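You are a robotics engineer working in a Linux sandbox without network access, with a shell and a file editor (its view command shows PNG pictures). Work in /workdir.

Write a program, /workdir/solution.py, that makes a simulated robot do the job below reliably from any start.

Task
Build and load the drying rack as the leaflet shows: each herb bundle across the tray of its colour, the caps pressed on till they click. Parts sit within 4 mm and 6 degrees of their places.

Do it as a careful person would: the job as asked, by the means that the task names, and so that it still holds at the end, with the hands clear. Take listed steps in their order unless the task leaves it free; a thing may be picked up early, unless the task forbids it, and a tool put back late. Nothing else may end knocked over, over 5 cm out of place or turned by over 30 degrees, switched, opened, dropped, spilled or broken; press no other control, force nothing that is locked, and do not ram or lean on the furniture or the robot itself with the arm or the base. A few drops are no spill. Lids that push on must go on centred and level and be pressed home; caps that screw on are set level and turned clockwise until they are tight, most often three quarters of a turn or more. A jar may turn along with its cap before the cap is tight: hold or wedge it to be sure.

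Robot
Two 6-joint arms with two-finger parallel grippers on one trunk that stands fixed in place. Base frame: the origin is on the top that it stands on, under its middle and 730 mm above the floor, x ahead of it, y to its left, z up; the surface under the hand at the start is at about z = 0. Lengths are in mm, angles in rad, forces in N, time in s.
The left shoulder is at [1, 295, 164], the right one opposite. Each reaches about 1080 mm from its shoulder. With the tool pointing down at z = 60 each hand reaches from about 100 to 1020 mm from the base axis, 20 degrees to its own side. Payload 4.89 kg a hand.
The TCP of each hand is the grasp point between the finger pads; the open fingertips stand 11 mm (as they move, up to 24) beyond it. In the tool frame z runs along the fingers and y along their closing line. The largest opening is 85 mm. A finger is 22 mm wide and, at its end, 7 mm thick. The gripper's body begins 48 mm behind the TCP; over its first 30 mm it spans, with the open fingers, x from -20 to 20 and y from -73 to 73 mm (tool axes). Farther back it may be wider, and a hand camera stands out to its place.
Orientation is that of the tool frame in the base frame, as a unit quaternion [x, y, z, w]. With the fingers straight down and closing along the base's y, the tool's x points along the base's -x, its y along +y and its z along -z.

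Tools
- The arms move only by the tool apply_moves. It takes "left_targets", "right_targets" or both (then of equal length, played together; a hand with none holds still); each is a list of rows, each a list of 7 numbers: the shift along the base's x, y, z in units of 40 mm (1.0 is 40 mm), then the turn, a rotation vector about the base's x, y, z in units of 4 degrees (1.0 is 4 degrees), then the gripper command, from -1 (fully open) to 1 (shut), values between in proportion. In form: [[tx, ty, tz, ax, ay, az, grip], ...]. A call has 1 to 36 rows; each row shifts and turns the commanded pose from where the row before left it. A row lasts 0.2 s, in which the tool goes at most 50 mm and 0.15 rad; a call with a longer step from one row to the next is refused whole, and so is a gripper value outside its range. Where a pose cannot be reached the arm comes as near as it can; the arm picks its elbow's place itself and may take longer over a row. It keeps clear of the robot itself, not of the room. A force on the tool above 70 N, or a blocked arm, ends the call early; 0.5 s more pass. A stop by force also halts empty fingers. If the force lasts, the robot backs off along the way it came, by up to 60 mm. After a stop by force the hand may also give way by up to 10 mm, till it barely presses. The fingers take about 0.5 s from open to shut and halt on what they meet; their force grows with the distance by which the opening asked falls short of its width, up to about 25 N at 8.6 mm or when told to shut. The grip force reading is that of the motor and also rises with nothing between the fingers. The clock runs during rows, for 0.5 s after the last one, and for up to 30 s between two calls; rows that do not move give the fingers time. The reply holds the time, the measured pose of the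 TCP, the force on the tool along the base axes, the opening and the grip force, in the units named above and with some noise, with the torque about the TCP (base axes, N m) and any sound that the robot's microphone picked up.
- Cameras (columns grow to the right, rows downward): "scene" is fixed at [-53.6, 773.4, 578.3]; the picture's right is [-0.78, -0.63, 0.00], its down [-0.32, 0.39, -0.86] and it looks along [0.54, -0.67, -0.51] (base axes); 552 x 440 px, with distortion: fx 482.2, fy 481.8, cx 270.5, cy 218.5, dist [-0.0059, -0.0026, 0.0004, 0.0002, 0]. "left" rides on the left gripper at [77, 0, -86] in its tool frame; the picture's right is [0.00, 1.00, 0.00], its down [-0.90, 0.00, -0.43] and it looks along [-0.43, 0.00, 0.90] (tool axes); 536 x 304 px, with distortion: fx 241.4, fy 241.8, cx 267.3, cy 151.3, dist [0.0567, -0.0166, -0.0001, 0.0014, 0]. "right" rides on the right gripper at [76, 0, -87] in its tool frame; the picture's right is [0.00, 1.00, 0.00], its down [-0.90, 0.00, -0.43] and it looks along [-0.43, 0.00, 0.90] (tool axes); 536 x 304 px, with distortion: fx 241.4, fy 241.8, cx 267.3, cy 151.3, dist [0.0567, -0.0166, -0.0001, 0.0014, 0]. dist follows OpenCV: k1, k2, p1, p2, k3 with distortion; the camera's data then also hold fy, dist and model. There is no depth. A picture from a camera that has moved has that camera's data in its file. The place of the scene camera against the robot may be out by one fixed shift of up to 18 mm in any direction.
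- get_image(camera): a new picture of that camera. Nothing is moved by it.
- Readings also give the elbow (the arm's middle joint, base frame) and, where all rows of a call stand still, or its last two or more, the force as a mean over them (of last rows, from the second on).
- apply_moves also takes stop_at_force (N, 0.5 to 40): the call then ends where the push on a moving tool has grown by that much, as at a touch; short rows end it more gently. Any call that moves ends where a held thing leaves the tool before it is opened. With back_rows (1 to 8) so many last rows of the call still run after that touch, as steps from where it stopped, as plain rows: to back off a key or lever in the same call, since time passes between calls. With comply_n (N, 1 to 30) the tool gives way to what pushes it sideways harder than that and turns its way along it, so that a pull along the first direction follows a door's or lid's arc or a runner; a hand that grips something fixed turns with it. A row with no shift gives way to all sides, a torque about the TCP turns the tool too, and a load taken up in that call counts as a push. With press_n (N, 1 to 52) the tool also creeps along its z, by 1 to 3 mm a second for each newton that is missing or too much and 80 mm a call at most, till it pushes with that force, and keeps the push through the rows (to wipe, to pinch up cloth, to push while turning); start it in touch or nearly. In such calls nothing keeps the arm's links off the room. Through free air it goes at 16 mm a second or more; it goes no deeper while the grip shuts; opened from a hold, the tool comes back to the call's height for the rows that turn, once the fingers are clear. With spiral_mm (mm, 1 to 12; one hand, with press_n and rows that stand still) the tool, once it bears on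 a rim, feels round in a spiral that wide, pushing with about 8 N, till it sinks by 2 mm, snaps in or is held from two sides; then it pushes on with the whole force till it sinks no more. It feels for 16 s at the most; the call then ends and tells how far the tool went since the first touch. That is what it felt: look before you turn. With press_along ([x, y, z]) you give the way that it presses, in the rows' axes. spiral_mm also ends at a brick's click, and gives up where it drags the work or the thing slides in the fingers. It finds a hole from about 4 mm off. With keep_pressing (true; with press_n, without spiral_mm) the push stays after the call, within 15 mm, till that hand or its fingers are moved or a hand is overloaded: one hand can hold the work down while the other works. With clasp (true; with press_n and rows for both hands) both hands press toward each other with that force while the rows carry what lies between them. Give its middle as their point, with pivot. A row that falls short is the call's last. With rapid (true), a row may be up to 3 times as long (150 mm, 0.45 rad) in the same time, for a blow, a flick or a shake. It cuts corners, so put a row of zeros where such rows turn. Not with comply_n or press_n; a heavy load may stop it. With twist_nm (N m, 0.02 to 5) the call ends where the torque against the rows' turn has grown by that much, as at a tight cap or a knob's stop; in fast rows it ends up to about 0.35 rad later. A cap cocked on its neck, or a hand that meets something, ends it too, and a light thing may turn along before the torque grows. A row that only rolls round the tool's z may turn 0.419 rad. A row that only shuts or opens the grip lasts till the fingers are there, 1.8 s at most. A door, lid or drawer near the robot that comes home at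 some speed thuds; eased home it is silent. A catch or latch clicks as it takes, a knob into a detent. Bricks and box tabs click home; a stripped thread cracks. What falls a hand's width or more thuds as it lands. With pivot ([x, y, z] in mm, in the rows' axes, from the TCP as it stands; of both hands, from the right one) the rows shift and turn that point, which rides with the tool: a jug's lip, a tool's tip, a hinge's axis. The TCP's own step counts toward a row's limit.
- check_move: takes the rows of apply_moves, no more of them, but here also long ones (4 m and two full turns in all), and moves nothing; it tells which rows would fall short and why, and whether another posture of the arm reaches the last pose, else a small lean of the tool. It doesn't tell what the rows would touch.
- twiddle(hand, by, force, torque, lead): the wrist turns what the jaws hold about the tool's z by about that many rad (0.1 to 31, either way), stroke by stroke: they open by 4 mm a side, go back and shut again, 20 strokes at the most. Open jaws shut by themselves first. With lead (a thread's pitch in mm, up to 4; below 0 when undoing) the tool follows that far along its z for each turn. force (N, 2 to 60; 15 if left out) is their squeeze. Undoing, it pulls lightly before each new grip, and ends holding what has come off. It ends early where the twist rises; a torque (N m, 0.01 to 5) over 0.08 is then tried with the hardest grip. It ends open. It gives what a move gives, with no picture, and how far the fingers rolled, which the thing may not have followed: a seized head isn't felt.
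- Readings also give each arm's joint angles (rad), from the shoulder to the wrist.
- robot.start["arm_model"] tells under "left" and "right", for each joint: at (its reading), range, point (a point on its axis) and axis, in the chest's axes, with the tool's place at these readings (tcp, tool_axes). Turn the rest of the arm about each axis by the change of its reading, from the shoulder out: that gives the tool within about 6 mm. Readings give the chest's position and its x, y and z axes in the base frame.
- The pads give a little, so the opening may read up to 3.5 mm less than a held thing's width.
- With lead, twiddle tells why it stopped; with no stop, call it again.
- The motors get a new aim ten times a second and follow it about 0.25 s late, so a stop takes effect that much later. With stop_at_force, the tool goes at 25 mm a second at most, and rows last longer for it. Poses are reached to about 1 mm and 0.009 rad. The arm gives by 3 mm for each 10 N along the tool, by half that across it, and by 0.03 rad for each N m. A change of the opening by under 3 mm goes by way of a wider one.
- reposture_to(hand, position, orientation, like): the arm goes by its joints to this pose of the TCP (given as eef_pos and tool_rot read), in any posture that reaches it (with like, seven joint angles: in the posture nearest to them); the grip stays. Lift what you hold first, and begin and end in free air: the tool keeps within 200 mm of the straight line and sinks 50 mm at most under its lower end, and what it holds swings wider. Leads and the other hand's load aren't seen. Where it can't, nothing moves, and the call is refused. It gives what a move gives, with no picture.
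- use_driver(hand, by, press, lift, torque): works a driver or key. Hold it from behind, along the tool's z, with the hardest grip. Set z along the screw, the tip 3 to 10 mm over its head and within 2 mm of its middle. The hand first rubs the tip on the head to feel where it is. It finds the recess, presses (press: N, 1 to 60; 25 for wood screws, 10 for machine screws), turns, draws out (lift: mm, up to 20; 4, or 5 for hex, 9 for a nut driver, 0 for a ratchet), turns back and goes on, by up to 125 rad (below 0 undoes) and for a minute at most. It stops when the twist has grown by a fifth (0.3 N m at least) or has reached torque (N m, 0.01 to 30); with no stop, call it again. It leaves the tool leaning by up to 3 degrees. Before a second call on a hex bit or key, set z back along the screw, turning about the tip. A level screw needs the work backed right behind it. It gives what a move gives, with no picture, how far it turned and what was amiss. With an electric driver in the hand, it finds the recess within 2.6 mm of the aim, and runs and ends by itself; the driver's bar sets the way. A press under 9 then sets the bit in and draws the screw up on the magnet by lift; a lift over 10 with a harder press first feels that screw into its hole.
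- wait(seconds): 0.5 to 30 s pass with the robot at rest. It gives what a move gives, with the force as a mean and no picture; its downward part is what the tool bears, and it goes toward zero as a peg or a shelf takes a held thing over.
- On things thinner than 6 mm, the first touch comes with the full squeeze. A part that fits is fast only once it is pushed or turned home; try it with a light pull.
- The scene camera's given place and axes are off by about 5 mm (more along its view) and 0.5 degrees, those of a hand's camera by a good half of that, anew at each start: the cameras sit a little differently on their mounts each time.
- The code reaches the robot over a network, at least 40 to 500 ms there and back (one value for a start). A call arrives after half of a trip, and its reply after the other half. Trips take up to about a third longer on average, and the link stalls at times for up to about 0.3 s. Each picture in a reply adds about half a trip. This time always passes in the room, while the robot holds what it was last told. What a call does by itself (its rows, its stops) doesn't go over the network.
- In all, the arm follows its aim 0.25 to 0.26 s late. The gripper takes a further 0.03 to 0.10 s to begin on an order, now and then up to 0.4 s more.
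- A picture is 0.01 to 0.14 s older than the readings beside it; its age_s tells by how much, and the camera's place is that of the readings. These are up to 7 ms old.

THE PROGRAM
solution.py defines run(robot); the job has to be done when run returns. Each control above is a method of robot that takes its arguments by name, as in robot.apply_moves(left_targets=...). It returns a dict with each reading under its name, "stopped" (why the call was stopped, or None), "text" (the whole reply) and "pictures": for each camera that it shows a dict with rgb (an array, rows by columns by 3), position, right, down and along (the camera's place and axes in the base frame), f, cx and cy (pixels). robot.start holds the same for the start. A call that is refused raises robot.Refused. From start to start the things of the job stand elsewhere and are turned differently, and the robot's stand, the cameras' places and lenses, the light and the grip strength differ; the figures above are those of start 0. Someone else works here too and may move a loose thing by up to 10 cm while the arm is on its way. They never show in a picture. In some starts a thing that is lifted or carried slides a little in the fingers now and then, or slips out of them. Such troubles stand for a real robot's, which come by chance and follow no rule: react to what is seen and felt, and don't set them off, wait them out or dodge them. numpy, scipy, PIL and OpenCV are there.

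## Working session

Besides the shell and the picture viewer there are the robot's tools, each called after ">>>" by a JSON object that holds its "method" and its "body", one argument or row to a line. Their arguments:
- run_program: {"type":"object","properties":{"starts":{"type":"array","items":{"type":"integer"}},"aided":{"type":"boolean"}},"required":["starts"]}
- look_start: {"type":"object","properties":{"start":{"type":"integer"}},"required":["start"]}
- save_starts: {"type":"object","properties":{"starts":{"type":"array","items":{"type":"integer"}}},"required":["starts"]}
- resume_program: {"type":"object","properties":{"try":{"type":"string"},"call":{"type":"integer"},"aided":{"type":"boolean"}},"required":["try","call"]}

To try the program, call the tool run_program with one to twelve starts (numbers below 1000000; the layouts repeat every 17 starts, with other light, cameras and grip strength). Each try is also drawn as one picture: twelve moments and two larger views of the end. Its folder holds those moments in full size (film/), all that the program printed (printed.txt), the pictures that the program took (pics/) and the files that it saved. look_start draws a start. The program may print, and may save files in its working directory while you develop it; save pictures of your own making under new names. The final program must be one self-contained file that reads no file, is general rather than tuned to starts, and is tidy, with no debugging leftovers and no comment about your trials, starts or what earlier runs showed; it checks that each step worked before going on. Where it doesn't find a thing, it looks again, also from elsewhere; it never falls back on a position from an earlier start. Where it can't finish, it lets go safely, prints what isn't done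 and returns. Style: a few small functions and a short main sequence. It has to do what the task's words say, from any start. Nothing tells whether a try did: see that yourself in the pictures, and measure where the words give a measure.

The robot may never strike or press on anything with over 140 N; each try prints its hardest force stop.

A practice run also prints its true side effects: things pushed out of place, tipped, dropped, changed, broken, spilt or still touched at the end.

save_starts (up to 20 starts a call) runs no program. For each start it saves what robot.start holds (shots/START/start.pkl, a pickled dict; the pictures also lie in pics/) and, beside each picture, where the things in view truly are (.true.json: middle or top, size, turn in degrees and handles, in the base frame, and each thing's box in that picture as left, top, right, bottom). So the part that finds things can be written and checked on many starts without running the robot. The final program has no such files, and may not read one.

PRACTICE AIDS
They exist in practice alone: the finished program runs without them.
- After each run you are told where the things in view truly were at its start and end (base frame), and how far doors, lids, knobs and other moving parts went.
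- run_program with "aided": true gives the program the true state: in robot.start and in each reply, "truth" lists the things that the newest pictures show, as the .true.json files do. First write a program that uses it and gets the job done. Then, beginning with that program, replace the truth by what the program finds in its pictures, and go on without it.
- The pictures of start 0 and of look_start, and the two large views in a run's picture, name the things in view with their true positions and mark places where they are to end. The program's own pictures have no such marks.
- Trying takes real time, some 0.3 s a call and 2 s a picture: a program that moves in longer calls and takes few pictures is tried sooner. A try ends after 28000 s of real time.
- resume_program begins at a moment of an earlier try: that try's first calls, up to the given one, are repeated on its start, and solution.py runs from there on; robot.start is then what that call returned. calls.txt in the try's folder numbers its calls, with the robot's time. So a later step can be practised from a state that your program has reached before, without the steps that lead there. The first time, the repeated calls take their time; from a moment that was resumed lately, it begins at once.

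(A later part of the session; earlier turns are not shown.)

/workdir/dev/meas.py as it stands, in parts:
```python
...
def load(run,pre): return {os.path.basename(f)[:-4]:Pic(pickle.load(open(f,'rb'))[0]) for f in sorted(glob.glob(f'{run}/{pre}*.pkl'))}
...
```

```bash
cd /workdir; cat dev/p2_parts.py
```

```text
# ---------------------------------------------------------------- the parts

# Mean and spread of brightness, redness and blueness against the table top (see Picture.relative_tones).
PALETTE = {
    "table": ((-.05, 0, -.02), (.28, .028, .1)), "shade": ((-.9, .03, -.18), (.45, .045, .16)),
    "pale": ((.1, 0, .19), (.32, .025, .08)), "white": ((.2, .01, .45), (.4, .03, .11)),
    "brown": ((-.85, .2, 0), (.4, .055, .14)), "hole": ((-2.7, .4, 0), (.6, .35, .35)),
    "black": ((-1.4, .04, .34), (.38, .07, .15)),
    "green": ((-.4, -1.05, -.4), (.45, .25, .35)), "yellow": ((0, -.33, -.5), (.45, .16, .4)),
    "red": ((-1.2, 1.1, .55), (.55, .4, .25)), "purple": ((-.9, .58, 1.1), (.5, .22, .28))}
COLOURS = list(PALETTE)
HERBS = {"green": "mint", "yellow": "chamomile", "red": "rose", "purple": "lavender"}
LEDGES = (41, 83, 125, 167)
DOWN = frame(pitch=180)
FINGERTIP = 23.5


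@dataclass(eq=False)
class Kind:
    """A part's shape, standing on its origin, with how it looks and how it is held."""
    name: str
    blocks: list
    marks: list = field(default_factory=list)
    lines: list = field(default_factory=list)
    holds: list = field(default_factory=list)
    turns: tuple = (0, 180)
    loose: bool = True

    def __post_init__(self):
        corners = np.vstack([block.points for block in self.blocks])
        self.extent = np.c_[corners.min(0), corners.max(0)]
        self.hull = lattice(*self.extent, step=max(20, np.ptp(corners) / 12))
        self.edges = np.vstack([block.edges for block in self.blocks] + self.lines)
        self.marks = np.vstack(self.marks or [np.empty((0, 5))])
        self.solids = Solids([Thing(self, np.eye(4))])

    @cache
    def marks_shown(self, eye):
        """Which marks count from a viewpoint: the part may neither hide one nor lie behind one off it."""
        beyond = np.where(self.marks[:, 4:] < 0, 3, .96)
        return ~self.solids.hide(eye, eye + beyond * (self.marks[:, :3] - eye))


@dataclass(eq=False)
class Thing:
    kind: Kind
    pose: np.ndarray = None
    built: bool = False


@dataclass(eq=False)
class Hold:
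    """The tool's pose on a part, the part's width there and the opening to come with."""
    pose: np.ndarray
    width: float
    opening: float
    cost: float


def marks(colour, weight, *points):
    """Points that show a colour, or that do not show it if the weight is negative."""
    points = np.vstack(points)
    return np.c_[points, np.tile((COLOURS.index(colour), weight / len(points)), (len(points), 1))]


def fence(xs, ys, z, step):
    points = lattice(xs, ys, z, step)
    return points[np.isin(points[:, 0], xs) | np.isin(points[:, 1], ys)]


def ring(x, y, zs, step):
    """Points round a rectangle of these half sizes, at several heights."""
    return np.vstack([fence((-x, x), (-y, y), z, step) for z in zs])


def circle(radius, z):
    return np.array([(radius * np.cos(a), radius * np.sin(a), z) for a in np.radians(range(0, 360, 30))])


def holds(tips, width, opening, yaws=(0, 180), tilts=(0,), cost=0):
    """Holds with the fingertips no lower than a point, leaning about the closing line."""
    return [Hold(frame(*tips[:2], tips[2] + 11 * abs(np.sin(np.radians(tilt))), yaw, -tilt)
                 @ frame(z=FINGERTIP) @ DOWN, width, opening, cost + abs(tilt) / 5)
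            for yaw in yaws for tilt in tilts]


def tray_kind(colour):
    body = [Block((-76, 76), (-38, -30), (0, 24)), rod(0, 12, 8, (38, 58), frame(roll=90)),
            Block((-64, 64), (-30, 58), (0, 2)), Block((-64, 64), (52, 58), (0, 16)),
            Block((-64, -58), (-30, 58), (0, 16)), Block((58, 64), (-30, 58), (0, 16))]
    looks = [marks(colour, .4, lattice((-73, 73), -34, 23, 12)), marks(colour, .2, lattice((-4, 4), (-55, -43), 16, 6)),
             marks(colour, -.6, lattice((-56, 56), -25, 22, 16), [(x, -44, 2) for x in (-65, -45, -20, 20, 45, 65)],
                   [(x, -34, z) for x in (-88, -80, 80, 88) for z in (2, 22)], [(x, -50, 12) for x in (-14, 14)]),
             marks("white", .4, fence((-52, 52), (-22, 46), 3, 18)),
             marks("white", -.4, fence((-69, 69), (-34, 63), 14, 20))]
    leans = (0, -15, 15, -30, 30, -42, 42)
    walls = (holds((0, 55, 5), 6, 22, tilts=leans, cost=20) + holds((61, 6, 5), 6, 22, (90, -90), leans, 20)
             + holds((-61, 6, 5), 6, 22, (90, -90), leans, 20))
    return Kind(colour + " tray", body, looks, holds=holds((0, -50, 2), 16, 34, (90,), (20,)) + walls, turns=(0,))


def bundle_kind(colour):
    looks = [marks(colour, 1, lattice((-44, 44), (-9, 9), 13, 8)), marks(colour, -1, ring(53, 19, [9], 9), ring(60, 25, [9], 17))]
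    return Kind(HERBS[colour] + " bundle", [Block((-49, 49), (-15, 15), (0, 17))], looks,
                holds=holds((0, 0, 3), 32, 46, tilts=(0, -15, 15, -30, 30, -45, 45)))


FOOT = Kind("foot", [Block((-95, 95), (-58, 58), (0, 32))],
            [marks("brown", .6, ring(91, 54, [32], 20), lattice((-45, 45), (-25, 25), 32, 30)),
             marks("hole", .4, *(lattice(x, (-40, 40), 32, 12) for x in (-73, -69, 69, 73))),
             marks("brown", -1, ring(99, 62, (0, 32), 22), ring(109, 72, [16], 30))],
            [mouth(Block((x - 5.4, x + 5.4), (-45.5, 45.5), (6, 32))) for x in (-71, 71)],
            [hold for x in (-85.7, 85.7) for hold in holds((x, 0, 27), 18.5, 21.5, (90, -90))], turns=(0,))
LADDER = Kind("ladder side",
              [Block((-5, 5), (-45, 45), zs) for zs in ((0, 26), (192, 207))]
              + [Block((-5, 5), ys, (0, 207)) for ys in ((-45, -29), (29, 45))]
              + [Block((-13, 13), (-45, 45), (z - 5, z)) for z in LEDGES] + [rod(0, y, 4, (207, 229)) for y in (-34, 34)],
              holds=holds((0, 0, 183), 10, 26, (90, -90)))
RAIL = Kind("top rail", [Block((-88, 88), (-10, 10), (0, 12))],
            [marks("brown", 1, ring(85, 6, [11], 12)), marks("brown", -1, ring(92, 14, [6], 14), ring(99, 20, [6], 25))],
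            [mouth(rod(x, 0, 4.5, (0, 12))) for x in (-71, 0, 71)],
            holds((0, 0, 2.5), 20, 34, tilts=(0, -15, 15, -30, 30)))
CAP = Kind("cap", [rod(0, 0, 9, (0, 18))],
           [marks("black", 1, circle(5, 17), circle(5, 3)), marks("black", -1, circle(14, 9), circle(20, 9))],
           holds=holds((0, 0, 4), 18, 32, range(0, 360, 30), (0, -20, 20, -40, 40)), turns=tuple(range(0, 360, 30)))
SIGN = Kind("sign", [rod(0, 0, 4, (0, 14)), rod(0, 0, 8, (14, 28)), Block((-33, 33), (-4, 4), (28, 66))],
            holds=holds((0, 0, 44), 8, 24))
HOLDER = Kind("holder", [Block((-58, 58), (-55, 55), (0, 32)), Block((-20, 20), (55, 118), (0, 32))],
              [marks("brown", .7, ring(54, 51, (6, 30), 14), lattice((-40, 40), 0, 32, 10)),
               marks("brown", .3, fence((-16, 16), (62, 114), 30, 11)),
               marks("brown", -1, ring(64, 61, (0, 32), 16), fence((-26, 26), (64, 124), 16, 12))],
              turns=(0,), loose=False)
SLOPE = frame(pitch=-58)
LEAFLET = Kind("leaflet", [Block((0, 314), (-210, 210), (-4, 0), SLOPE), Block((3, 193), (-210, 210), (0, 4))]
               + [Block((z / 1.6, 193), (-210, 210), (0, z)) for z in (50, 100, 150, 200)],
               [marks("white", 1, apply(SLOPE, fence((5, 105), (-205, 205), 0, 15))),
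                marks("white", -1, lattice(-6, (-210, 210), 0, 20), *(lattice((0, 30), y, 0, 3) for y in (-216, 216)))],
               turns=(0,), loose=False)
CORNER = Kind("corner of the room", [Block((0, 100), (-100, 1400), (0, 900)), Block((-900, 0), (-100, 0), (0, 900))],
              [marks("pale", 1, lattice(6, (10, 300), 0, 20), lattice((-400, -10), -6, 0, 25)),
               marks("pale", -1, lattice(-6, (10, 300), 0, 20), lattice((-400, -10), 6, 0, 25))], turns=(0,), loose=False)
CAMERA_POLE = Kind("pole", [Block((-48, 48), (-48, 48), (0, 900)), Block((-50, 70), (-70, 70), (120, 200))], loose=False)
TRAYS = {colour: tray_kind(colour) for colour in HERBS}
BUNDLES = {colour: bundle_kind(colour) for colour in HERBS}

# Where the parts stand in the holder, and where they belong on the foot.
LADDERS_STORED = [frame(0, y, 6, 90) for y in (-32, 32)]
SIGN_STORED = frame(0, 98, 21)
LADDER_SEATS = [frame(x, 0, 6) for x in (-71, 71)]
RAIL_SEATS = [frame(0, y, 213) for y in (34, -34)]
CAP_SEATS = [frame(x, y, 225) for y in (34, -34) for x in (-71, 71)]
TRAY_SEATS = {colour: frame(0, -15, 6 + ledge) for colour, ledge in zip(HERBS, LEDGES)}
BUNDLE_SEAT = frame(0, 11, 2)
SIGN_SEAT = frame(0, 34, 211)
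HOLDER.solids = Solids([Thing(LADDER, pose) for pose in LADDERS_STORED] + [Thing(SIGN, SIGN_STORED), Thing(HOLDER, np.eye(4))])
```

```bash
cd /workdir; cat dev/p3_vision.py
```

```text
# ---------------------------------------------------------------- seeing

BALL = unit(np.array([corner for corner in product((-1., 0, 1), repeat=3) if any(corner)]))


class Picture:
    """A picture of a hand camera, with each pixel's share in the colours of the palette."""

    def __init__(self, data, arm, robot_balls):
        self.arm, self.rgb, self.tool = arm, data["rgb"], arm.pose
        self.given = rigid(data["position"], Rotation.from_matrix(np.c_[data["right"], data["down"], data["along"]]))
        self.focus = np.array([data["f"], data.get("fy", data["f"])])
        self.centre, self.dist = np.array([data["cx"], data["cy"]]), np.array(data.get("dist", [0] * 5), float)
        self.robot = np.full(self.rgb.shape[:2], -np.inf, np.float32)
        for ball in robot_balls[norm(robot_balls[:, :3] - self.given[:3, 3], axis=1) > 45]:
            self.paint(self.robot, ball[:3] + BALL * ball[3] * 1.1, np.inf)
        self.robot[:, [0, -1]] = self.robot[[0, -1]] = np.inf
        tones = np.clip(self.relative_tones(), np.float32((-3.5, -1.4, -1.1)), np.float32((.5, 1.6, 1.4)))
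        likeness = np.dstack([np.exp(-.5 * (((tones - mean) / spread) ** 2).sum(2)) / np.prod(spread) ** .5
                              for mean, spread in np.float32(list(PALETTE.values()))])
        self.shares = likeness / (likeness.sum(2, keepdims=True) + 1e-4)
        for colour, included in (("brown", "hole"), ("pale", "white")):
            self.shares[..., COLOURS.index(colour)] += self.shares[..., COLOURS.index(included)]

    @property
    def pose(self):
        return self.given @ self.arm.mount

    def relative_tones(self):
        """Brightness, redness and blueness against the table nearby, whose light varies across the picture."""
        red, green, blue = cv2.split(np.log(self.rgb.astype(np.float32) + 4))
        tones = np.dstack([green, red - green + .5 * (blue - green), blue - green])
        small, free = cv2.blur(tones, (4, 4))[2::4, 2::4], self.robot[2::4, 2::4] < 0
        wood = free & (abs(small[..., 1] + .04) < .1) & (small[..., 2] < -.35)
        table = usual = np.median(small[wood] if wood.any() else small[free], 0)
        for blur in (40, 20, 12, 9, 8, 8):
            weight = np.dstack([np.exp(-.5 * (((small - table) / np.float32((.22, .05, .11))) ** 2).sum(2)) * free] * 3)
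            table = ((cv2.GaussianBlur(weight * small, (0, 0), blur) + .02 * table)
                     / (cv2.GaussianBlur(weight, (0, 0), blur) + .02))
            table = usual + np.clip(table - usual, np.float32((-.7, -.05, -.35)), np.float32((.4, .05, .12)))
        return tones - cv2.resize(table, tones.shape[1::-1])

    def project(self, points):
        """Pixels of points; those behind the camera land far outside the picture."""
        x, y, z = np.moveaxis((points - self.pose[:3, 3]) @ self.pose[:3, :3], -1, 0)
        x, y = x / np.maximum(z, 1), y / np.maximum(z, 1)
        k1, k2, p1, p2, k3 = self.dist
        r = np.minimum(x * x + y * y, 2)
        scale = 1 + r * (k1 + r * (k2 + r * k3)) + 2 * np.clip(p1 * y + p2 * x, -.01, .01)
        return np.stack([x * scale + p2 * r, y * scale + p1 * r], -1) * self.focus + self.centre

    def rays(self, pixels):
        """Directions of pixels in the camera's own frame."""
        plain = np.float64((pixels - self.centre) / self.focus)
        flat = cv2.undistortPoints(plain[:, None], np.eye(3), self.dist)[:, 0]
        return unit(np.c_[flat, np.ones(len(flat))])

    def index(self, pixels):
        height, width = self.robot.shape
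        return np.clip(pixels[..., 1] + .5, 0, height - 1).astype(int), np.clip(pixels[..., 0] + .5, 0, width - 1).astype(int)

    def paint(self, canvas, points, value):
        ahead = points[(points - self.pose[:3, 3]) @ self.pose[:3, 2] > 8]
        if len(ahead) > 2:
            cv2.fillConvexPoly(canvas, cv2.convexHull(self.project(ahead).round().astype(np.int32)), float(value))

    def cover(self, things):
        """For each pixel, the top of the highest known thing that it shows."""
        canvas = np.full_like(self.robot, -np.inf)
        shapes = [apply(thing.pose, block.points) for thing in things if thing.kind is not CORNER for block in thing.kind.blocks]
        for points in sorted(shapes, key=lambda points: points[:, 2].max()):
            self.paint(canvas, points, points[:, 2].max())
        return np.maximum(canvas, self.robot)


def calibrate(pictures):
    """How a camera really sits on its mount, from spots that several of its pictures share."""
    sift, matcher = cv2.SIFT_create(contrastThreshold=.012), cv2.BFMatcher()
    spots = []
    for picture in pictures:
        keys, codes = sift.detectAndCompute(cv2.cvtColor(picture.rgb, cv2.COLOR_RGB2GRAY), np.uint8(picture.robot < 0))
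        pixels = np.array([key.pt for key in keys]) - .25
        spots.append((picture.given, picture.rays(pixels), codes, picture.shares[picture.index(pixels)][:, 0] > .5))
    pairs = [(a[0], b[0], a[1][best.queryIdx], b[1][best.trainIdx], a[3][best.queryIdx])
             for a, b in combinations(spots, 2) if apart(a[0], b[0])[0] > 50
             for best, second in matcher.knnMatch(a[2], b[2], 2) if best.distance < .75 * second.distance]
    pose_a, pose_b, ray_a, ray_b, on_table = map(np.array, zip(*pairs))

    def misses(values):
        """By how many pixels the two rays of each pair miss each other, and the table."""
        a, b = pose_a @ frame(*values), pose_b @ frame(*values)
        u, v = np.einsum("nij,nj->ni", a[:, :3, :3], ray_a), np.einsum("nij,nj->ni", b[:, :3, :3], ray_b)
        base, normal = (b - a)[:, :3, 3], np.cross(u, v)
        sine = norm(normal, axis=1)
        reach = (np.cross(base, v) * normal).sum(1) / sine ** 2
        scale = pictures[0].focus[0] / np.clip(reach, 100, 600)
        return np.r_[(normal * base).sum(1) / sine * scale, (a[:, 2, 3] + reach * u[:, 2]) * sine * scale]

    values = np.zeros(6)
    for limit, scale in ((9, 1.5), (2.5, .5), (1.2, .3)):
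        close = (abs(misses(values)) < limit).reshape(2, -1)
        used = np.r_[close[0], close.all(0) & on_table]
        values = least_squares(lambda v: np.r_[misses(v)[used], v / (12, 12, 12, 1, 1, 1)], values,
                               loss="cauchy", f_scale=scale).x
    return frame(*values)


class Evidence:
    """What some pictures show of the colours at points that other things do not hide."""

    def __init__(self, pictures, others):
        self.views = [(picture, picture.cover(others)) for picture in pictures]

    def at(self, points, colours, shown=lambda picture: True):
        votes = seen = 0
        for picture, cover in self.views:
            rows, columns = picture.index(picture.project(points))
            free = (cover[rows, columns] < points[..., 2] - 1) & shown(picture)
            votes, seen = votes + free * picture.shares[rows, columns, colours], seen + free
        return votes / np.maximum(seen, 1), seen > 0

    def score(self, kind, poses):
        """1 for a full match and 0 for none; and the share of the part that is in view."""
        def shown(picture):
            eyes = apply(inv(poses), [picture.pose[:3, 3]])[:, 0]
            cells, which = np.unique((eyes / 50).round() * 50, axis=0, return_inverse=True)
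            return np.array([kind.marks_shown(tuple(eye)) for eye in cells])[which]

        votes, seen = self.at(apply(poses, kind.marks[:, :3]), kind.marks[:, 3].astype(int), shown)
        on, off = np.maximum(kind.marks[:, 4], 0), np.maximum(-kind.marks[:, 4], 0)
        return votes @ on / np.maximum(seen @ on, .7) - (votes @ off + .02) / (seen @ off + .04), seen @ on

    def climb(self, kind, poses, spreads, turn=.7):
        """The best matches near some poses, best first."""
        for spread in spreads:
            best = poses[np.argsort(-self.score(kind, poses)[0])[:25]]
            x, y, yaw = RANDOM.normal(0, spread, (3, 500))
            poses = np.vstack([best, best[RANDOM.integers(len(best), size=500)] @ frame(x, y, 0, turn * yaw)])
        return poses[np.argsort(-self.score(kind, poses)[0])[0]]

    def search(self, kind, xs, ys, swing=180):
        """The best match for a part on the table within a region."""
        own = kind.marks[(kind.marks[:, 3] == kind.marks[0, 3]) & (kind.marks[:, 4] > 0)]
        points = lattice(xs, ys, own[:, 2].mean(), 4)
        seeds = points[np.argsort(-self.at(points, int(own[0, 3]))[0])[:5000]]
        seeds = seeds[self.at(seeds, int(own[0, 3]))[0] > .5] if len(seeds) else seeds
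        if not len(seeds):
            return frame(*points[0, :2])
        x, y, _ = RANDOM.choice(seeds, 6000).T
        u, v = RANDOM.choice(own, 6000).T[:2]
        poses = frame(x, y, 0, RANDOM.uniform(-swing, swing, 6000)) @ frame(-u, -v)
        return self.climb(kind, poses, (12, 7, 4, 2, 1), turn=min(.7, 70 / np.ptp(kind.marks[:, :2])))


def edge_points(thing, picture, solids):
    """Short pieces of a thing's outline that a picture should show: middles and directions."""
    start, end, one, other = thing.kind.edges.swapaxes(0, 1)
    eye = apply(inv(thing.pose), [picture.pose[:3, 3]]) - start
    outline = (eye * one).sum(1) * (eye * other).sum(1) < 0
    counts = np.ceil(norm(end - start, axis=1) / 12).astype(int) * outline
    steps = np.repeat((end - start) / np.maximum(counts, 1)[:, None], counts, 0)
    middles = np.repeat(start, counts, 0) + steps * (np.hstack([np.arange(n) for n in counts]) + .5)[:, None]
    shown = ~solids.hide(picture.pose[:3, 3], apply(thing.pose, middles))
    return middles[shown], steps[shown]


def find_edges(thing, picture, solids, reach):
    """The strongest change of colour within some pixels across each piece of the outline."""
    middles, steps = edge_points(thing, picture, solids)
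    along = picture.project(apply(thing.pose, middles + steps * np.linspace(-.4, .4, 7)[:, None, None]))
    normals = unit((along[-1] - along[0]) @ [[0, 1], [-1, 0]] + 1e-9)
    offsets = np.arange(-reach - 1, reach + 1.1, .25)
    grid = np.float32(along[:, :, None] + normals[:, None] * offsets[:, None])
    free = (picture.robot[picture.index(grid)] < 0).all((0, 2))
    if not free.any():
        return middles[:0], normals[:0], np.empty(0), np.empty(0)
    profiles = np.mean([cv2.remap(np.sqrt(np.float32(picture.rgb)), line[free], None, cv2.INTER_CUBIC) for line in grid], 0)
    change = norm(profiles[:, 6:] - profiles[:, :-6], axis=2)
    offsets = offsets[3:-3]
    peaks = (change > np.roll(change, 1, 1)) & (change >= np.roll(change, -1, 1))
    peaks[:, [0, -1]] = False
    strength = change * peaks * np.exp(-(offsets / reach) ** 2)
    places = (along[3, free] * normals[free]).sum(1) + offsets[strength.argmax(1)]
    weights = np.minimum(strength.max(1) / 2, 1) * np.sqrt(norm(steps[free], axis=1) / 12)
    return middles[free], normals[free], places, weights


def fit(thing, pictures, others, freedom=(4, 4, 0, 4, 0, 0), pivot=np.eye(4), reaches=(5, 3, 2, 1.5)):
    """Moves a thing's outline onto its edges in the pictures; returns the share of edges that agree.

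    freedom: how far it may plausibly shift and turn along the pivot's axes, in the order of frame().
    """
    start, values = thing.pose, np.zeros(6)

    def posed(values):
        return start @ pivot @ frame(*values * freedom) @ inv(pivot)

    def misses(values):
        pose = posed(values)
        return np.hstack([(picture.project(apply(pose, points)) * normals).sum(1) - places
                          for picture, (points, normals, places, _) in zip(pictures, found)])

    for reach in reaches:
        solids = Solids([thing, *others])
        found = [find_edges(thing, picture, solids, reach) for picture in pictures]
        weights = np.hstack([edges[3] for edges in found])
        for _ in range(4):
            miss = misses(values)
            slopes = np.array([(misses(values + step) - miss) / .01 for step in np.eye(6) * .01])
            weighted = slopes * weights ** 2 / (1 + (3 * miss / reach) ** 2)
            values = values - np.linalg.solve(weighted @ slopes.T + .5 * np.eye(6), weighted @ miss + .5 * values)
        thing.pose = posed(values)
    return np.sum(weights * (abs(misses(values)) < 1)) / max(len(weights), 8)
```

```bash
cd /workdir; cat dev/p4_body.py; cat dev/base0.py; cat dev/off.py; cat dev/t_detect.py; cat dev/det.sh; cat dev/lay.py
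```

```text
# ---------------------------------------------------------------- the robot's body

SHOULDER = np.array([60., 420, 164])
JOINT_RANGES = np.array([(-2.9, 2.9), (-1.6, 1.9), (.15, 2.8), (-1.1, 4.7), (.3, 2.85), (-2.98, 2.98)])
ARM_BALLS = 16


def chain(*stations):
    """Balls (x, y, z, radius) along the lines between stations (point, radius, count)."""
    return np.vstack([np.c_[np.linspace(a, b, count), [radius] * count]
                      for (a, radius, count), (b, _, _) in zip(stations, stations[1:])])


def hand_balls(opening):
    tip, y = 24 - 13 * (opening / 85) ** 2, opening / 2
    finger = [(x, y + 7, tip - back, 7.5) for x in (-5, 5) for back in (7, 17, 27, 36)]
    finger += [(0, y + 17, tip - 46, 16), (0, 40 + y / 3, -48, 20), (0, 50, -70, 23), (0, 18, -70, 24)]
    rest = [(0, 0, -105, 42), (0, 0, -145, 44), (77, 0, -90, 28), (48, 0, -105, 24), (-42, 0, -95, 24)]
    return np.vstack([finger, np.multiply(finger, (1, -1, 1, 1)), rest])


def posture(sign, tool, opening):
    """Joint angles (rad) and the balls that cover an arm, from its base out; None if out of reach."""
    mirror = np.array([1, sign, 1])
    x, z = tool[:3, 0] * mirror, tool[:3, 2] * mirror
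    wrist = tool[:3, 3] * mirror - 242.1 * z
    way = wrist - SHOULDER
    if norm(way[:2]) < 140:
        return None
    pan = -np.arctan2(way[1], way[0]) - np.arcsin(134 / norm(way[:2]))
    out, side = np.array([np.cos(pan), -np.sin(pan), 0]), np.array([np.sin(pan), np.cos(pan), 0])
    link = unit(np.cross(z, side))
    far, high = (way - 100 * link) @ out, (way - 100 * link)[2]
    bend = np.arccos(np.clip((far ** 2 + high ** 2 - 425 ** 2 - 392 ** 2) / (2 * 425 * 392), -1, 1))
    lift = np.arctan2(far, high) - np.arctan2(392 * np.sin(bend), 425 + 392 * np.cos(bend))
    angles = np.array([pan, lift, bend, lift + bend - np.arctan2(-link[2], link @ out),
                       np.arccos(-z @ side), np.arctan2(x @ np.cross(z, link), -x @ link)])
    if (angles < JOINT_RANGES[:, 0]).any() or (angles > JOINT_RANGES[:, 1]).any():
        return None
    elbow = SHOULDER + 425 * (np.sin(lift) * out + (0, 0, np.cos(lift)))
    arm = chain((SHOULDER - (0, 0, 164), 76, 3), (SHOULDER, 66, 3), (SHOULDER - 138 * side, 62, 10),
                (elbow - 138 * side, 64, 3), (elbow - 8 * side, 50, 9), (wrist - 100 * link + 130 * side, 50, 3),
                (wrist - 110 * link, 50, 3), (wrist + 12 * link, 48, 3), (wrist + 70 * z, 0, 0))
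    hand = hand_balls(opening)
    return angles, np.vstack([arm * (1, sign, 1, 1), np.c_[apply(tool, hand[:, :3]), hand[:, 3]]])


def gap(balls, others):
    return (norm(balls[:, None, :3] - others[:, :3], axis=2) - balls[:, 3:] - others[:, 3]).min()


import numpy as np, cv2, pickle, time
from scipy.spatial.transform import Rotation as Rot

def rot(axis, deg):
    return Rot.from_euler(axis, deg, degrees=True).as_matrix()
DOWN = np.array([[-1.,0,0],[0,1,0],[0,0,-1]])

class Arm:
    def __init__(s, robot, side):
        s.robot, s.side = robot, side
        s.grip = -1.0
        s.read(robot.start)
    def read(s, r):
        s.r = r
        s.p = np.array(r[s.side+'_eef_pos'], float)
        s.R = Rot.from_quat(r[s.side+'_tool_rot']).as_matrix()
        s.q = np.array(r[s.side+'_joint angles'])
        s.F = np.array(r[s.side+'_ft_force'])
        s.w = r[s.side+'_gripper_width']
        return r
    def rows(s, p, R, step=40., astep=0.13):
        d = np.array(p, float)-s.p
        a = Rot.from_matrix(R@s.R.T).as_rotvec()
        n = int(max(1, np.ceil(np.linalg.norm(d)/step), np.ceil(np.linalg.norm(a)/astep)))
        return [[*(d/n/40), *(np.degrees(a)/n/4), s.grip]]*n
    def go(s, p, R=None, step=40., **kw):
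        R = s.R if R is None else R
        rows = s.rows(p, R, step)
        for i in range(0, len(rows), 36):
            r = s.read(s.robot.apply_moves(**{s.side+'_targets': [[float(x) for x in w] for w in rows[i:i+36]]}, **kw))
            if r['stopped']: print('stopped', r['stopped']); break
        print(s.side, 'go', np.round(p,1), '->', s.p, 'aerr', np.round(np.degrees(Rot.from_matrix(R@s.R.T).as_rotvec()),1), s.q, s.F, list(r.get('pictures',{})))
        return r
    def shot(s, name):
        r = s.robot.get_image(camera=s.side)
        pic = r['pictures'][s.side]
        pickle.dump((pic, s.p, s.R, r.get('truth')), open(name+'.pkl','wb'))
        return pic
    def view(s, at, R, dist, name):
        along = R@np.array([-0.431,0,0.902])
        cam = np.array(at)-along*dist
        s.go(cam-R@np.array([77,0,-86.]), R)
        return s.shot(name)

def unit(v): return np.asarray(v,float)/np.linalg.norm(v)
MIR = np.diag([1.,-1,1])
def ik(side, p, R):
    p = np.array(p,float)
    if side=='right': p, R = MIR@p, MIR@R@MIR
    z = R[:,2]; W = p-242.1*z; d = W-[60,420,164]
    r2 = d[0]**2+d[1]**2-134**2
    if r2<1: return None
    q0 = -np.arctan2(d[1],d[0])-np.arctan2(134,np.sqrt(r2))
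    e = np.array([np.cos(q0),-np.sin(q0),0]); n = np.array([np.sin(q0),np.cos(q0),0])
    u = unit(np.cross(z,n)); w = d-100*u
    a,b = w@e, w[2]
    c = (a*a+b*b-425**2-392**2)/(2*425*392)
    if abs(c)>1: return None
    q3 = np.arccos(c); q1 = np.arctan2(a,b)-np.arctan2(392*np.sin(q3),425+392*c)
    q4 = q1+q3-np.arctan2(-u[2],u@e)
    return np.array([q0,q1,0,q3,q4,np.arccos(-z@n),np.arctan2(R[:,0]@np.cross(z,u),-R[:,0]@u)])
def tool(yaw, tilt=0):
    """yaw 0: camera on the -x side looking to +x; tilt>0 points the fingers the way the camera looks"""
    return rot('z',yaw)@rot('y',-tilt)@DOWN
import pickle,glob,sys,time,types
sys.path.insert(0,'/workdir/dev')
for f in ('p1_geom','p2_parts','p3_vision','p4_body'): exec(open(f'/workdir/dev/{f}.py').read())
from lay import truth
def survey(k):
    run=glob.glob(f'/workdir/runs/00[78]_start{k}')[0]; out=[]
    for h,sg in(('r',-1),('l',1)):
        arm=types.SimpleNamespace(mount=np.eye(4),table_tone=None,side=h)
        for i in range(4):
            d,p,R,_,_=pickle.load(open(f'{run}/{h}s{i}.pkl','rb')); arm.pose=rigid(p,Rotation.from_matrix(R))
            balls=np.vstack([posture(sg,arm.pose,85)[1],posture(-sg,frame(430,-sg*430,360)@DOWN,85)[1]])
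            out.append(Picture(d,arm,balls))
    return out
PCOL=np.array([(120,170,210),(80,120,150),(190,230,250),(65,25,5),(30,60,110),(-30,-60,-110),(90,90,90),(0,170,0),(0,230,255),(0,0,230),(200,0,140)])
def classes(p):
    im=(p.shares@PCOL).clip(0,255).astype(np.uint8); im[p.robot>0]//=2; return im
def overlay(p,things,f=2,others=()):
    im=cv2.resize(p.rgb[...,::-1],None,fx=f,fy=f,interpolation=cv2.INTER_CUBIC); S=Solids([*things,*others])
    for t in things:
        if t.kind is CORNER: continue
        m,s=edge_points(t,p,S)
        for a,b in zip(p.project(apply(t.pose,m-s*.25)),p.project(apply(t.pose,m+s*.25))):
            if abs(a).max()<1000 and abs(b).max()<1000: cv2.line(im,tuple((((a+.5)*f-.5)*16).astype(int)),tuple((((b+.5)*f-.5)*16).astype(int)),(255,255,0),1,cv2.LINE_AA,4)
    return im
def sheet(ims,cols,out='/tmp/a.png'):
    h=max(i.shape[0] for i in ims); w=max(i.shape[1] for i in ims)
    ims=[np.pad(i,((0,h-i.shape[0]),(0,w-i.shape[1]),(0,0))) for i in ims]
    while len(ims)%cols: ims.append(ims[0]*0)
    cv2.imwrite(out,np.vstack([np.hstack(ims[i:i+cols]) for i in range(0,len(ims),cols)]))
NAME={'foot':'rack foot','top rail':'top rail','cap':'dowel cap','sign':'drying sign','ladder side':'ladder side'}
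def err(t,T):
    n=NAME.get(t.kind.name,t.kind.name.replace(' tray',' drying tray'))
    if t.kind is HOLDER: return np.r_[t.pose[:2,3]-(438,T[1]['centre'][1]-32),heading(t.pose)]
    if t.kind is LEAFLET: return np.r_[t.pose[:2,3]-(535.5,T[1]['centre'][1]-232),heading(t.pose)]
    if t.kind is CORNER: return np.r_[t.pose[:2,3]-(745,T[1]['centre'][1]-832),heading(t.pose)]
    c=[u for u in T if u['name']==n]
    if not c: return None
    u=min(c,key=lambda u:norm(t.pose[:2,3]-u['centre'][:2])); per=360 if 'tray' in n else 180
    e=np.r_[t.pose[:2,3]-u['centre'][:2],0 if t.kind is CAP else (heading(t.pose)-u['yaw']+per/2)%per-per/2]
    return None if t.kind is CAP and len(c)<4 and norm(e)>15 else e
exec(open('/workdir/dev/off.py').read())
import collections
ks=[int(a) for a in sys.argv[1:]]
for k in ks:
    t0=time.time(); P=survey(k); T=truth(k); out=[]
    for ps in (P[:4],P[4:]): ps[0].arm.mount=calibrate(ps); m=ps[0].arm.mount; (str(np.r_[m[:3,3],Rotation.from_matrix(m[:3,:3]).as_rotvec(degrees=True)].round(1)))
    things=[Thing(CAMERA_POLE,np.eye(4))]
    for kind in [CORNER,LEAFLET,*TRAYS.values(),*BUNDLES.values(),FOOT,RAIL,RAIL,HOLDER,*[CAP]*5]:
        E=Evidence(P,things)
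        if kind is CORNER: g=lattice((650,850),(-850,-450),0,6); pose=E.climb(kind,frame(g[:,0],g[:,1]),(4,2,1),turn=.1)
        elif kind is LEAFLET: c=things[1].pose[:2,3]; g=lattice((c[0]-330,c[0]-150),(c[1]+250,c[1]+950),0,8); pose=E.climb(kind,frame(g[:,0],g[:,1],0,RANDOM.uniform(-10,10,len(g))),(12,7,4,2,1),turn=.3)
        else: pose=E.search(kind,(40,c[0]-8),(c[1]+8,c[1]+1192))
        if pose is None: out.append(kind.name+' NONE'); continue
        (sc,),(seen,)=E.score(kind,pose[None]); t=Thing(kind,pose); e0=err(t,T); q=0
        if kind not in (LEAFLET,CORNER) and 'bundle' not in kind.name: q=fit(t,P,things,reaches=(4,3,2,1.5))
        e=err(t,T); things.append(t)
        if kind in (CAP,LEAFLET,CORNER) or norm(e)>5 or sc<.6: out.append(f"{kind.name[:3]} {sc*10:.0f}/{q*10:.0f}"+('?' if e is None else f"({norm(e0[:2]):.0f}>{norm(e[:2]):.0f},{abs(e[2]):.0f})"))
        if kind is HOLDER: things+=[Thing(LADDER,t.pose@s) for s in LADDERS_STORED]+[Thing(SIGN,t.pose@SIGN_STORED)]
    pickle.dump([(t.kind.name,t.pose) for t in things],open(f'/tmp/det{k}.pkl','wb'))
    crops=[]
    for t in things[-5:]:
        p=min(P,key=lambda p:norm(p.pose[:2,3]-t.pose[:2,3])+1e3*(p.cover(things[:-5])[p.index(p.project(t.pose[:3,3]+(0,0,9)))]>0)); u=p.project(t.pose[:3,3]+(0,0,9))
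        crops+=[cv2.resize(cv2.getRectSubPix(np.ascontiguousarray(im),(36,36),tuple(map(float,u))),None,fx=3,fy=3) for im in(p.rgb[...,::-1],classes(p))]
    cv2.imwrite(f'/tmp/caps{k}.png',np.hstack(crops))
    print(k,f'{time.time()-t0:.0f}s',' '.join(out),flush=True)
(python3 t_detect.py 0 1 2 3 4 5 6 7 8 > /tmp/o1 2>&1 & python3 t_detect.py 9 10 11 12 13 14 15 16 > /tmp/o2 2>&1; wait); cat /tmp/o1 /tmp/o2
import json,glob,pickle,numpy as np,cv2
def truth(k):
    T=[]
    def add(ts):
        for t in ts:
            if not any(t['name']==u['name'] and np.hypot(*(np.array(t['centre'])-u['centre'])[:2])<8 for u in T): T.append(t)
    for f in sorted(glob.glob(f'/workdir/shots/{k%17}/pics/*.true.json')): add(json.load(open(f))['things'])
    for f in sorted(glob.glob(f'/workdir/runs/00[78]_start{k%17}/?s?.pkl')):
        t=pickle.load(open(f,'rb'))[3]
        if t: add(t)
    return T
COL={'green':(0,160,0),'mint':(0,160,0),'yellow':(0,200,220),'chamomile':(0,200,220),'red':(0,0,220),'rose':(0,0,220),'purple':(200,0,140),'lavender':(200,0,140),'rack':(30,60,110),'ladder':(120,170,200),'top':(30,60,110),'dowel':(0,0,0),'drying':(90,90,90)}
def draw(T,s=.42,title=''):
    im=np.full((int(800*s),int(1300*s),3),255,np.uint8)
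    P=lambda x,y:(int((600-y)*s),int((750-x)*s))
    for y in (420,-420): cv2.circle(im,P(60,y),int(75*s),(150,150,150),-1); cv2.circle(im,P(60,y),int(255*s),(200,200,200),1)
    cv2.circle(im,P(0,0),int(45*s),(150,150,150),-1)
    for t in T:
        c=np.array(t['centre'][:2]);a=np.radians(t['yaw']);u=np.array([np.cos(a),np.sin(a)]);v=np.array([-u[1],u[0]]);w,d=t['size'][0]/2,t['size'][1]/2
        col=COL[t['name'].split()[0]]
        cv2.polylines(im,[np.array([P(*(c+u*i*w+v*j*d)) for i,j in((1,1),(1,-1),(-1,-1),(-1,1))])],True,col,2 if 'bundle' in t['name'] else 1)
        if 'tray' in t['name'] or 'foot' in t['name']: cv2.circle(im,P(*(c-v*d)),4,col,-1)
    cv2.putText(im,title,(5,20),0,.6,0,2); im[-1]=0; im[:,-1]=0
    return im
if __name__=='__main__':
    ims=[draw(truth(k),title=f'{k} n={len(truth(k))}') for k in range(17)]; ims.append(ims[0]*0)
    cv2.imwrite('/tmp/a.png',np.vstack([np.hstack(ims[i:i+3]) for i in range(0,18,3)]))
```

```bash
cd /workdir/dev; python3 lay.py; cat ../solution.py | tail -20; python3 -c "
import json;print(json.dumps(json.load(open('/workdir/shots/4/pics/000_scene.true.json')))[:3000])"; ls ../runs; ls ../runs/004_start0
```

```text
    q4 = q1+q3-np.arctan2(-u[2],u@e)
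    return np.array([q0,q1,0,q3,q4,np.arccos(-z@n),np.arctan2(R[:,0]@np.cross(z,u),-R[:,0]@u)])
def tool(yaw, tilt=0):
    """yaw 0: camera on the -x side looking to +x; tilt>0 points the fingers the way the camera looks"""
    return rot('z',yaw)@rot('y',-tilt)@DOWN

def run(robot):
    L = Arm(robot,'left'); Rr = Arm(robot,'right')
    def shot(A,name):
        r=robot.get_image(camera=A.side)
        pickle.dump((r['pictures'][A.side],A.p,A.R,r.get('truth'),{k:v for k,v in A.r.items() if k not in('pictures','truth')}),open(name+'.pkl','wb'))
    def at(A,cam,yaw,tilt):
        R=tool(yaw,tilt); A.go(np.array(cam)-R@[77,0,-86.],R)
    for A in (L,Rr): A.go([A.p[0],A.p[1],360])
    L.go([450,430,360])
    for A,s in ((Rr,-1),(L,1)):
        for k,(x,y,yaw) in enumerate([(500,400,0),(380,430,-80),(420,200,-80),(280,120,-150),(330,200,-100)]):
            if k==4: break
            at(A,[x,s*y,450],s*yaw,-25); shot(A,f'{A.side[0]}s{k}')
        A.go([420,s*430,360],tool(s*-60)); A.go([420,s*430,360],tool(0))
{"time_s": 0.0, "things": [{"name": "rack foot", "centre": [397.0, 29.0, 16.0], "size": [190.0, 116.0, 32.0], "yaw": -87.0, "tilt": 0, "foot_top_z": [0.0, 32.0], "box": [247, 208, 280, 230]}, {"name": "ladder side", "centre": [438.0, 237.0, 121.0], "size": [26.0, 90.0, 229.0], "yaw": -90.0, "tilt": 0, "foot_top_z": [6.0, 235.0], "box": [221, 188, 239, 233]}, {"name": "top rail", "centre": [489.0, 348.0, 6.0], "size": [176.0, 20.0, 12.0], "yaw": 4.0, "tilt": 0, "foot_top_z": [0.0, 12.0], "box": [191, 233, 222, 247]}, {"name": "ladder side", "centre": [438.0, 173.0, 121.0], "size": [26.0, 90.0, 229.0], "yaw": -90.0, "tilt": 0, "foot_top_z": [6.0, 235.0], "box": [231, 184, 248, 228]}, {"name": "top rail", "centre": [473.0, 454.0, 6.0], "size": [176.0, 20.0, 12.0], "yaw":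 -134.0, "tilt": 0, "foot_top_z": [0.0, 12.0], "box": [172, 247, 212, 253]}, {"name": "green drying tray", "centre": [148.0, -208.0, 12.0], "size": [152.0, 116.0, 24.0], "yaw": 41.0, "tilt": 0, "foot_top_z": [0.0, 24.0], "box": [319, 212, 350, 226]}, {"name": "mint bundle", "centre": [537.0, -257.0, 9.0], "size": [100.0, 32.0, 18.0], "yaw": -176.0, "tilt": 0, "foot_top_z": [0.0, 18.0], "box": [273, 192, 281, 198]}, {"name": "yellow drying tray", "centre": [275.0, 438.0, 12.0], "size": [152.0, 116.0, 24.0], "yaw": 134.0, "tilt": 0, "foot_top_z": [0.0, 24.0], "box": [213, 251, 240, 274]}, {"name": "chamomile bundle", "centre": [479.0, -160.0, 9.0], "size": [100.0, 32.0, 18.0], "yaw": -100.0, "tilt": 0, "foot_top_z": [0.0, 18.0], "box": [269, 201, 281, 209]}, {"name": "red drying tray", "centre": [215.0, -426.0, 12.0], "size": [152.0, 116.0, 24.0], "yaw": 132.0, "tilt": 0, "foot_top_z": [0.0, 24.0], "box": [338, 193, 359, 208]}, {"name": "rose bundle", "centre": [224.0, -65.0, 9.0], "size": [100.0, 32.0, 18.0], "yaw": -12.0, "tilt": 0, "foot_top_z": [0.0, 18.0], "box": [309, 223, 314, 230]}, {"name": "purple drying tray", "centre": [169.0, 157.0, 12.0], "size": [152.0, 116.0, 24.0], "yaw": -43.0, "tilt": 0, "foot_top_z": [0.0, 24.0], "box": [280, 247, 297, 255]}, {"name": "lavender bundle", "centre": [323.0, -181.0, 9.0], "size": [100.0, 32.0, 18.0], "yaw": 80.0, "tilt": 0, "foot_top_z": [0.0, 18.0], "box": [302, 207, 312, 214]}, {"name": "drying sign", "centre": [438.0, 303.0, 54.0], "size": [66.0, 16.0, 66.0], "yaw": 0.0, "tilt": 0, "foot_top_z": [21.0, 87.0], "box": [214, 222, 226, 236]}, {"name": "dowel cap", "centre": [613.0, -284.0, 9.0], "size": [18.0, 18.0, 18.0], "yaw": -6.0, "tilt": 0, "foot_top_z": [0.0, 18.0]}, {"name": "dowel cap", "centre": [518.0, -351.0, 9.0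], "size": [18.0, 18.0, 18.0], "yaw": 50.0, "tilt": 0, "foot_top_z": [0.0, 18.0]}]}
002_start1
003_start0
004_start0
005_start0
006_start0
007_start0
007_start1
007_start2
007_start3
007_start4
007_start5
007_start6
007_start7
007_start8
008_start10
008_start11
008_start12
008_start13
008_start14
008_start15
008_start16
008_start9
calls.txt
film
film.png
l0.pkl
l1.pkl
l2.pkl
l3.pkl
l4.pkl
l5.pkl
l_foot0.pkl
l_foot1.pkl
l_lad0.pkl
l_lad1.pkl
l_lad2.pkl
l_lad3.pkl
l_lad4.pkl
l_rail0.pkl
l_sign0.pkl
l_tray1.pkl
l_tray2.pkl
l_tray3.pkl
pics
printed.txt
r0.pkl
r1.pkl
r2.pkl
r3.pkl
r4.pkl
r_bun0.pkl
r_cap0.pkl
r_cap1.pkl
r_tray0.pkl
solution.py
```

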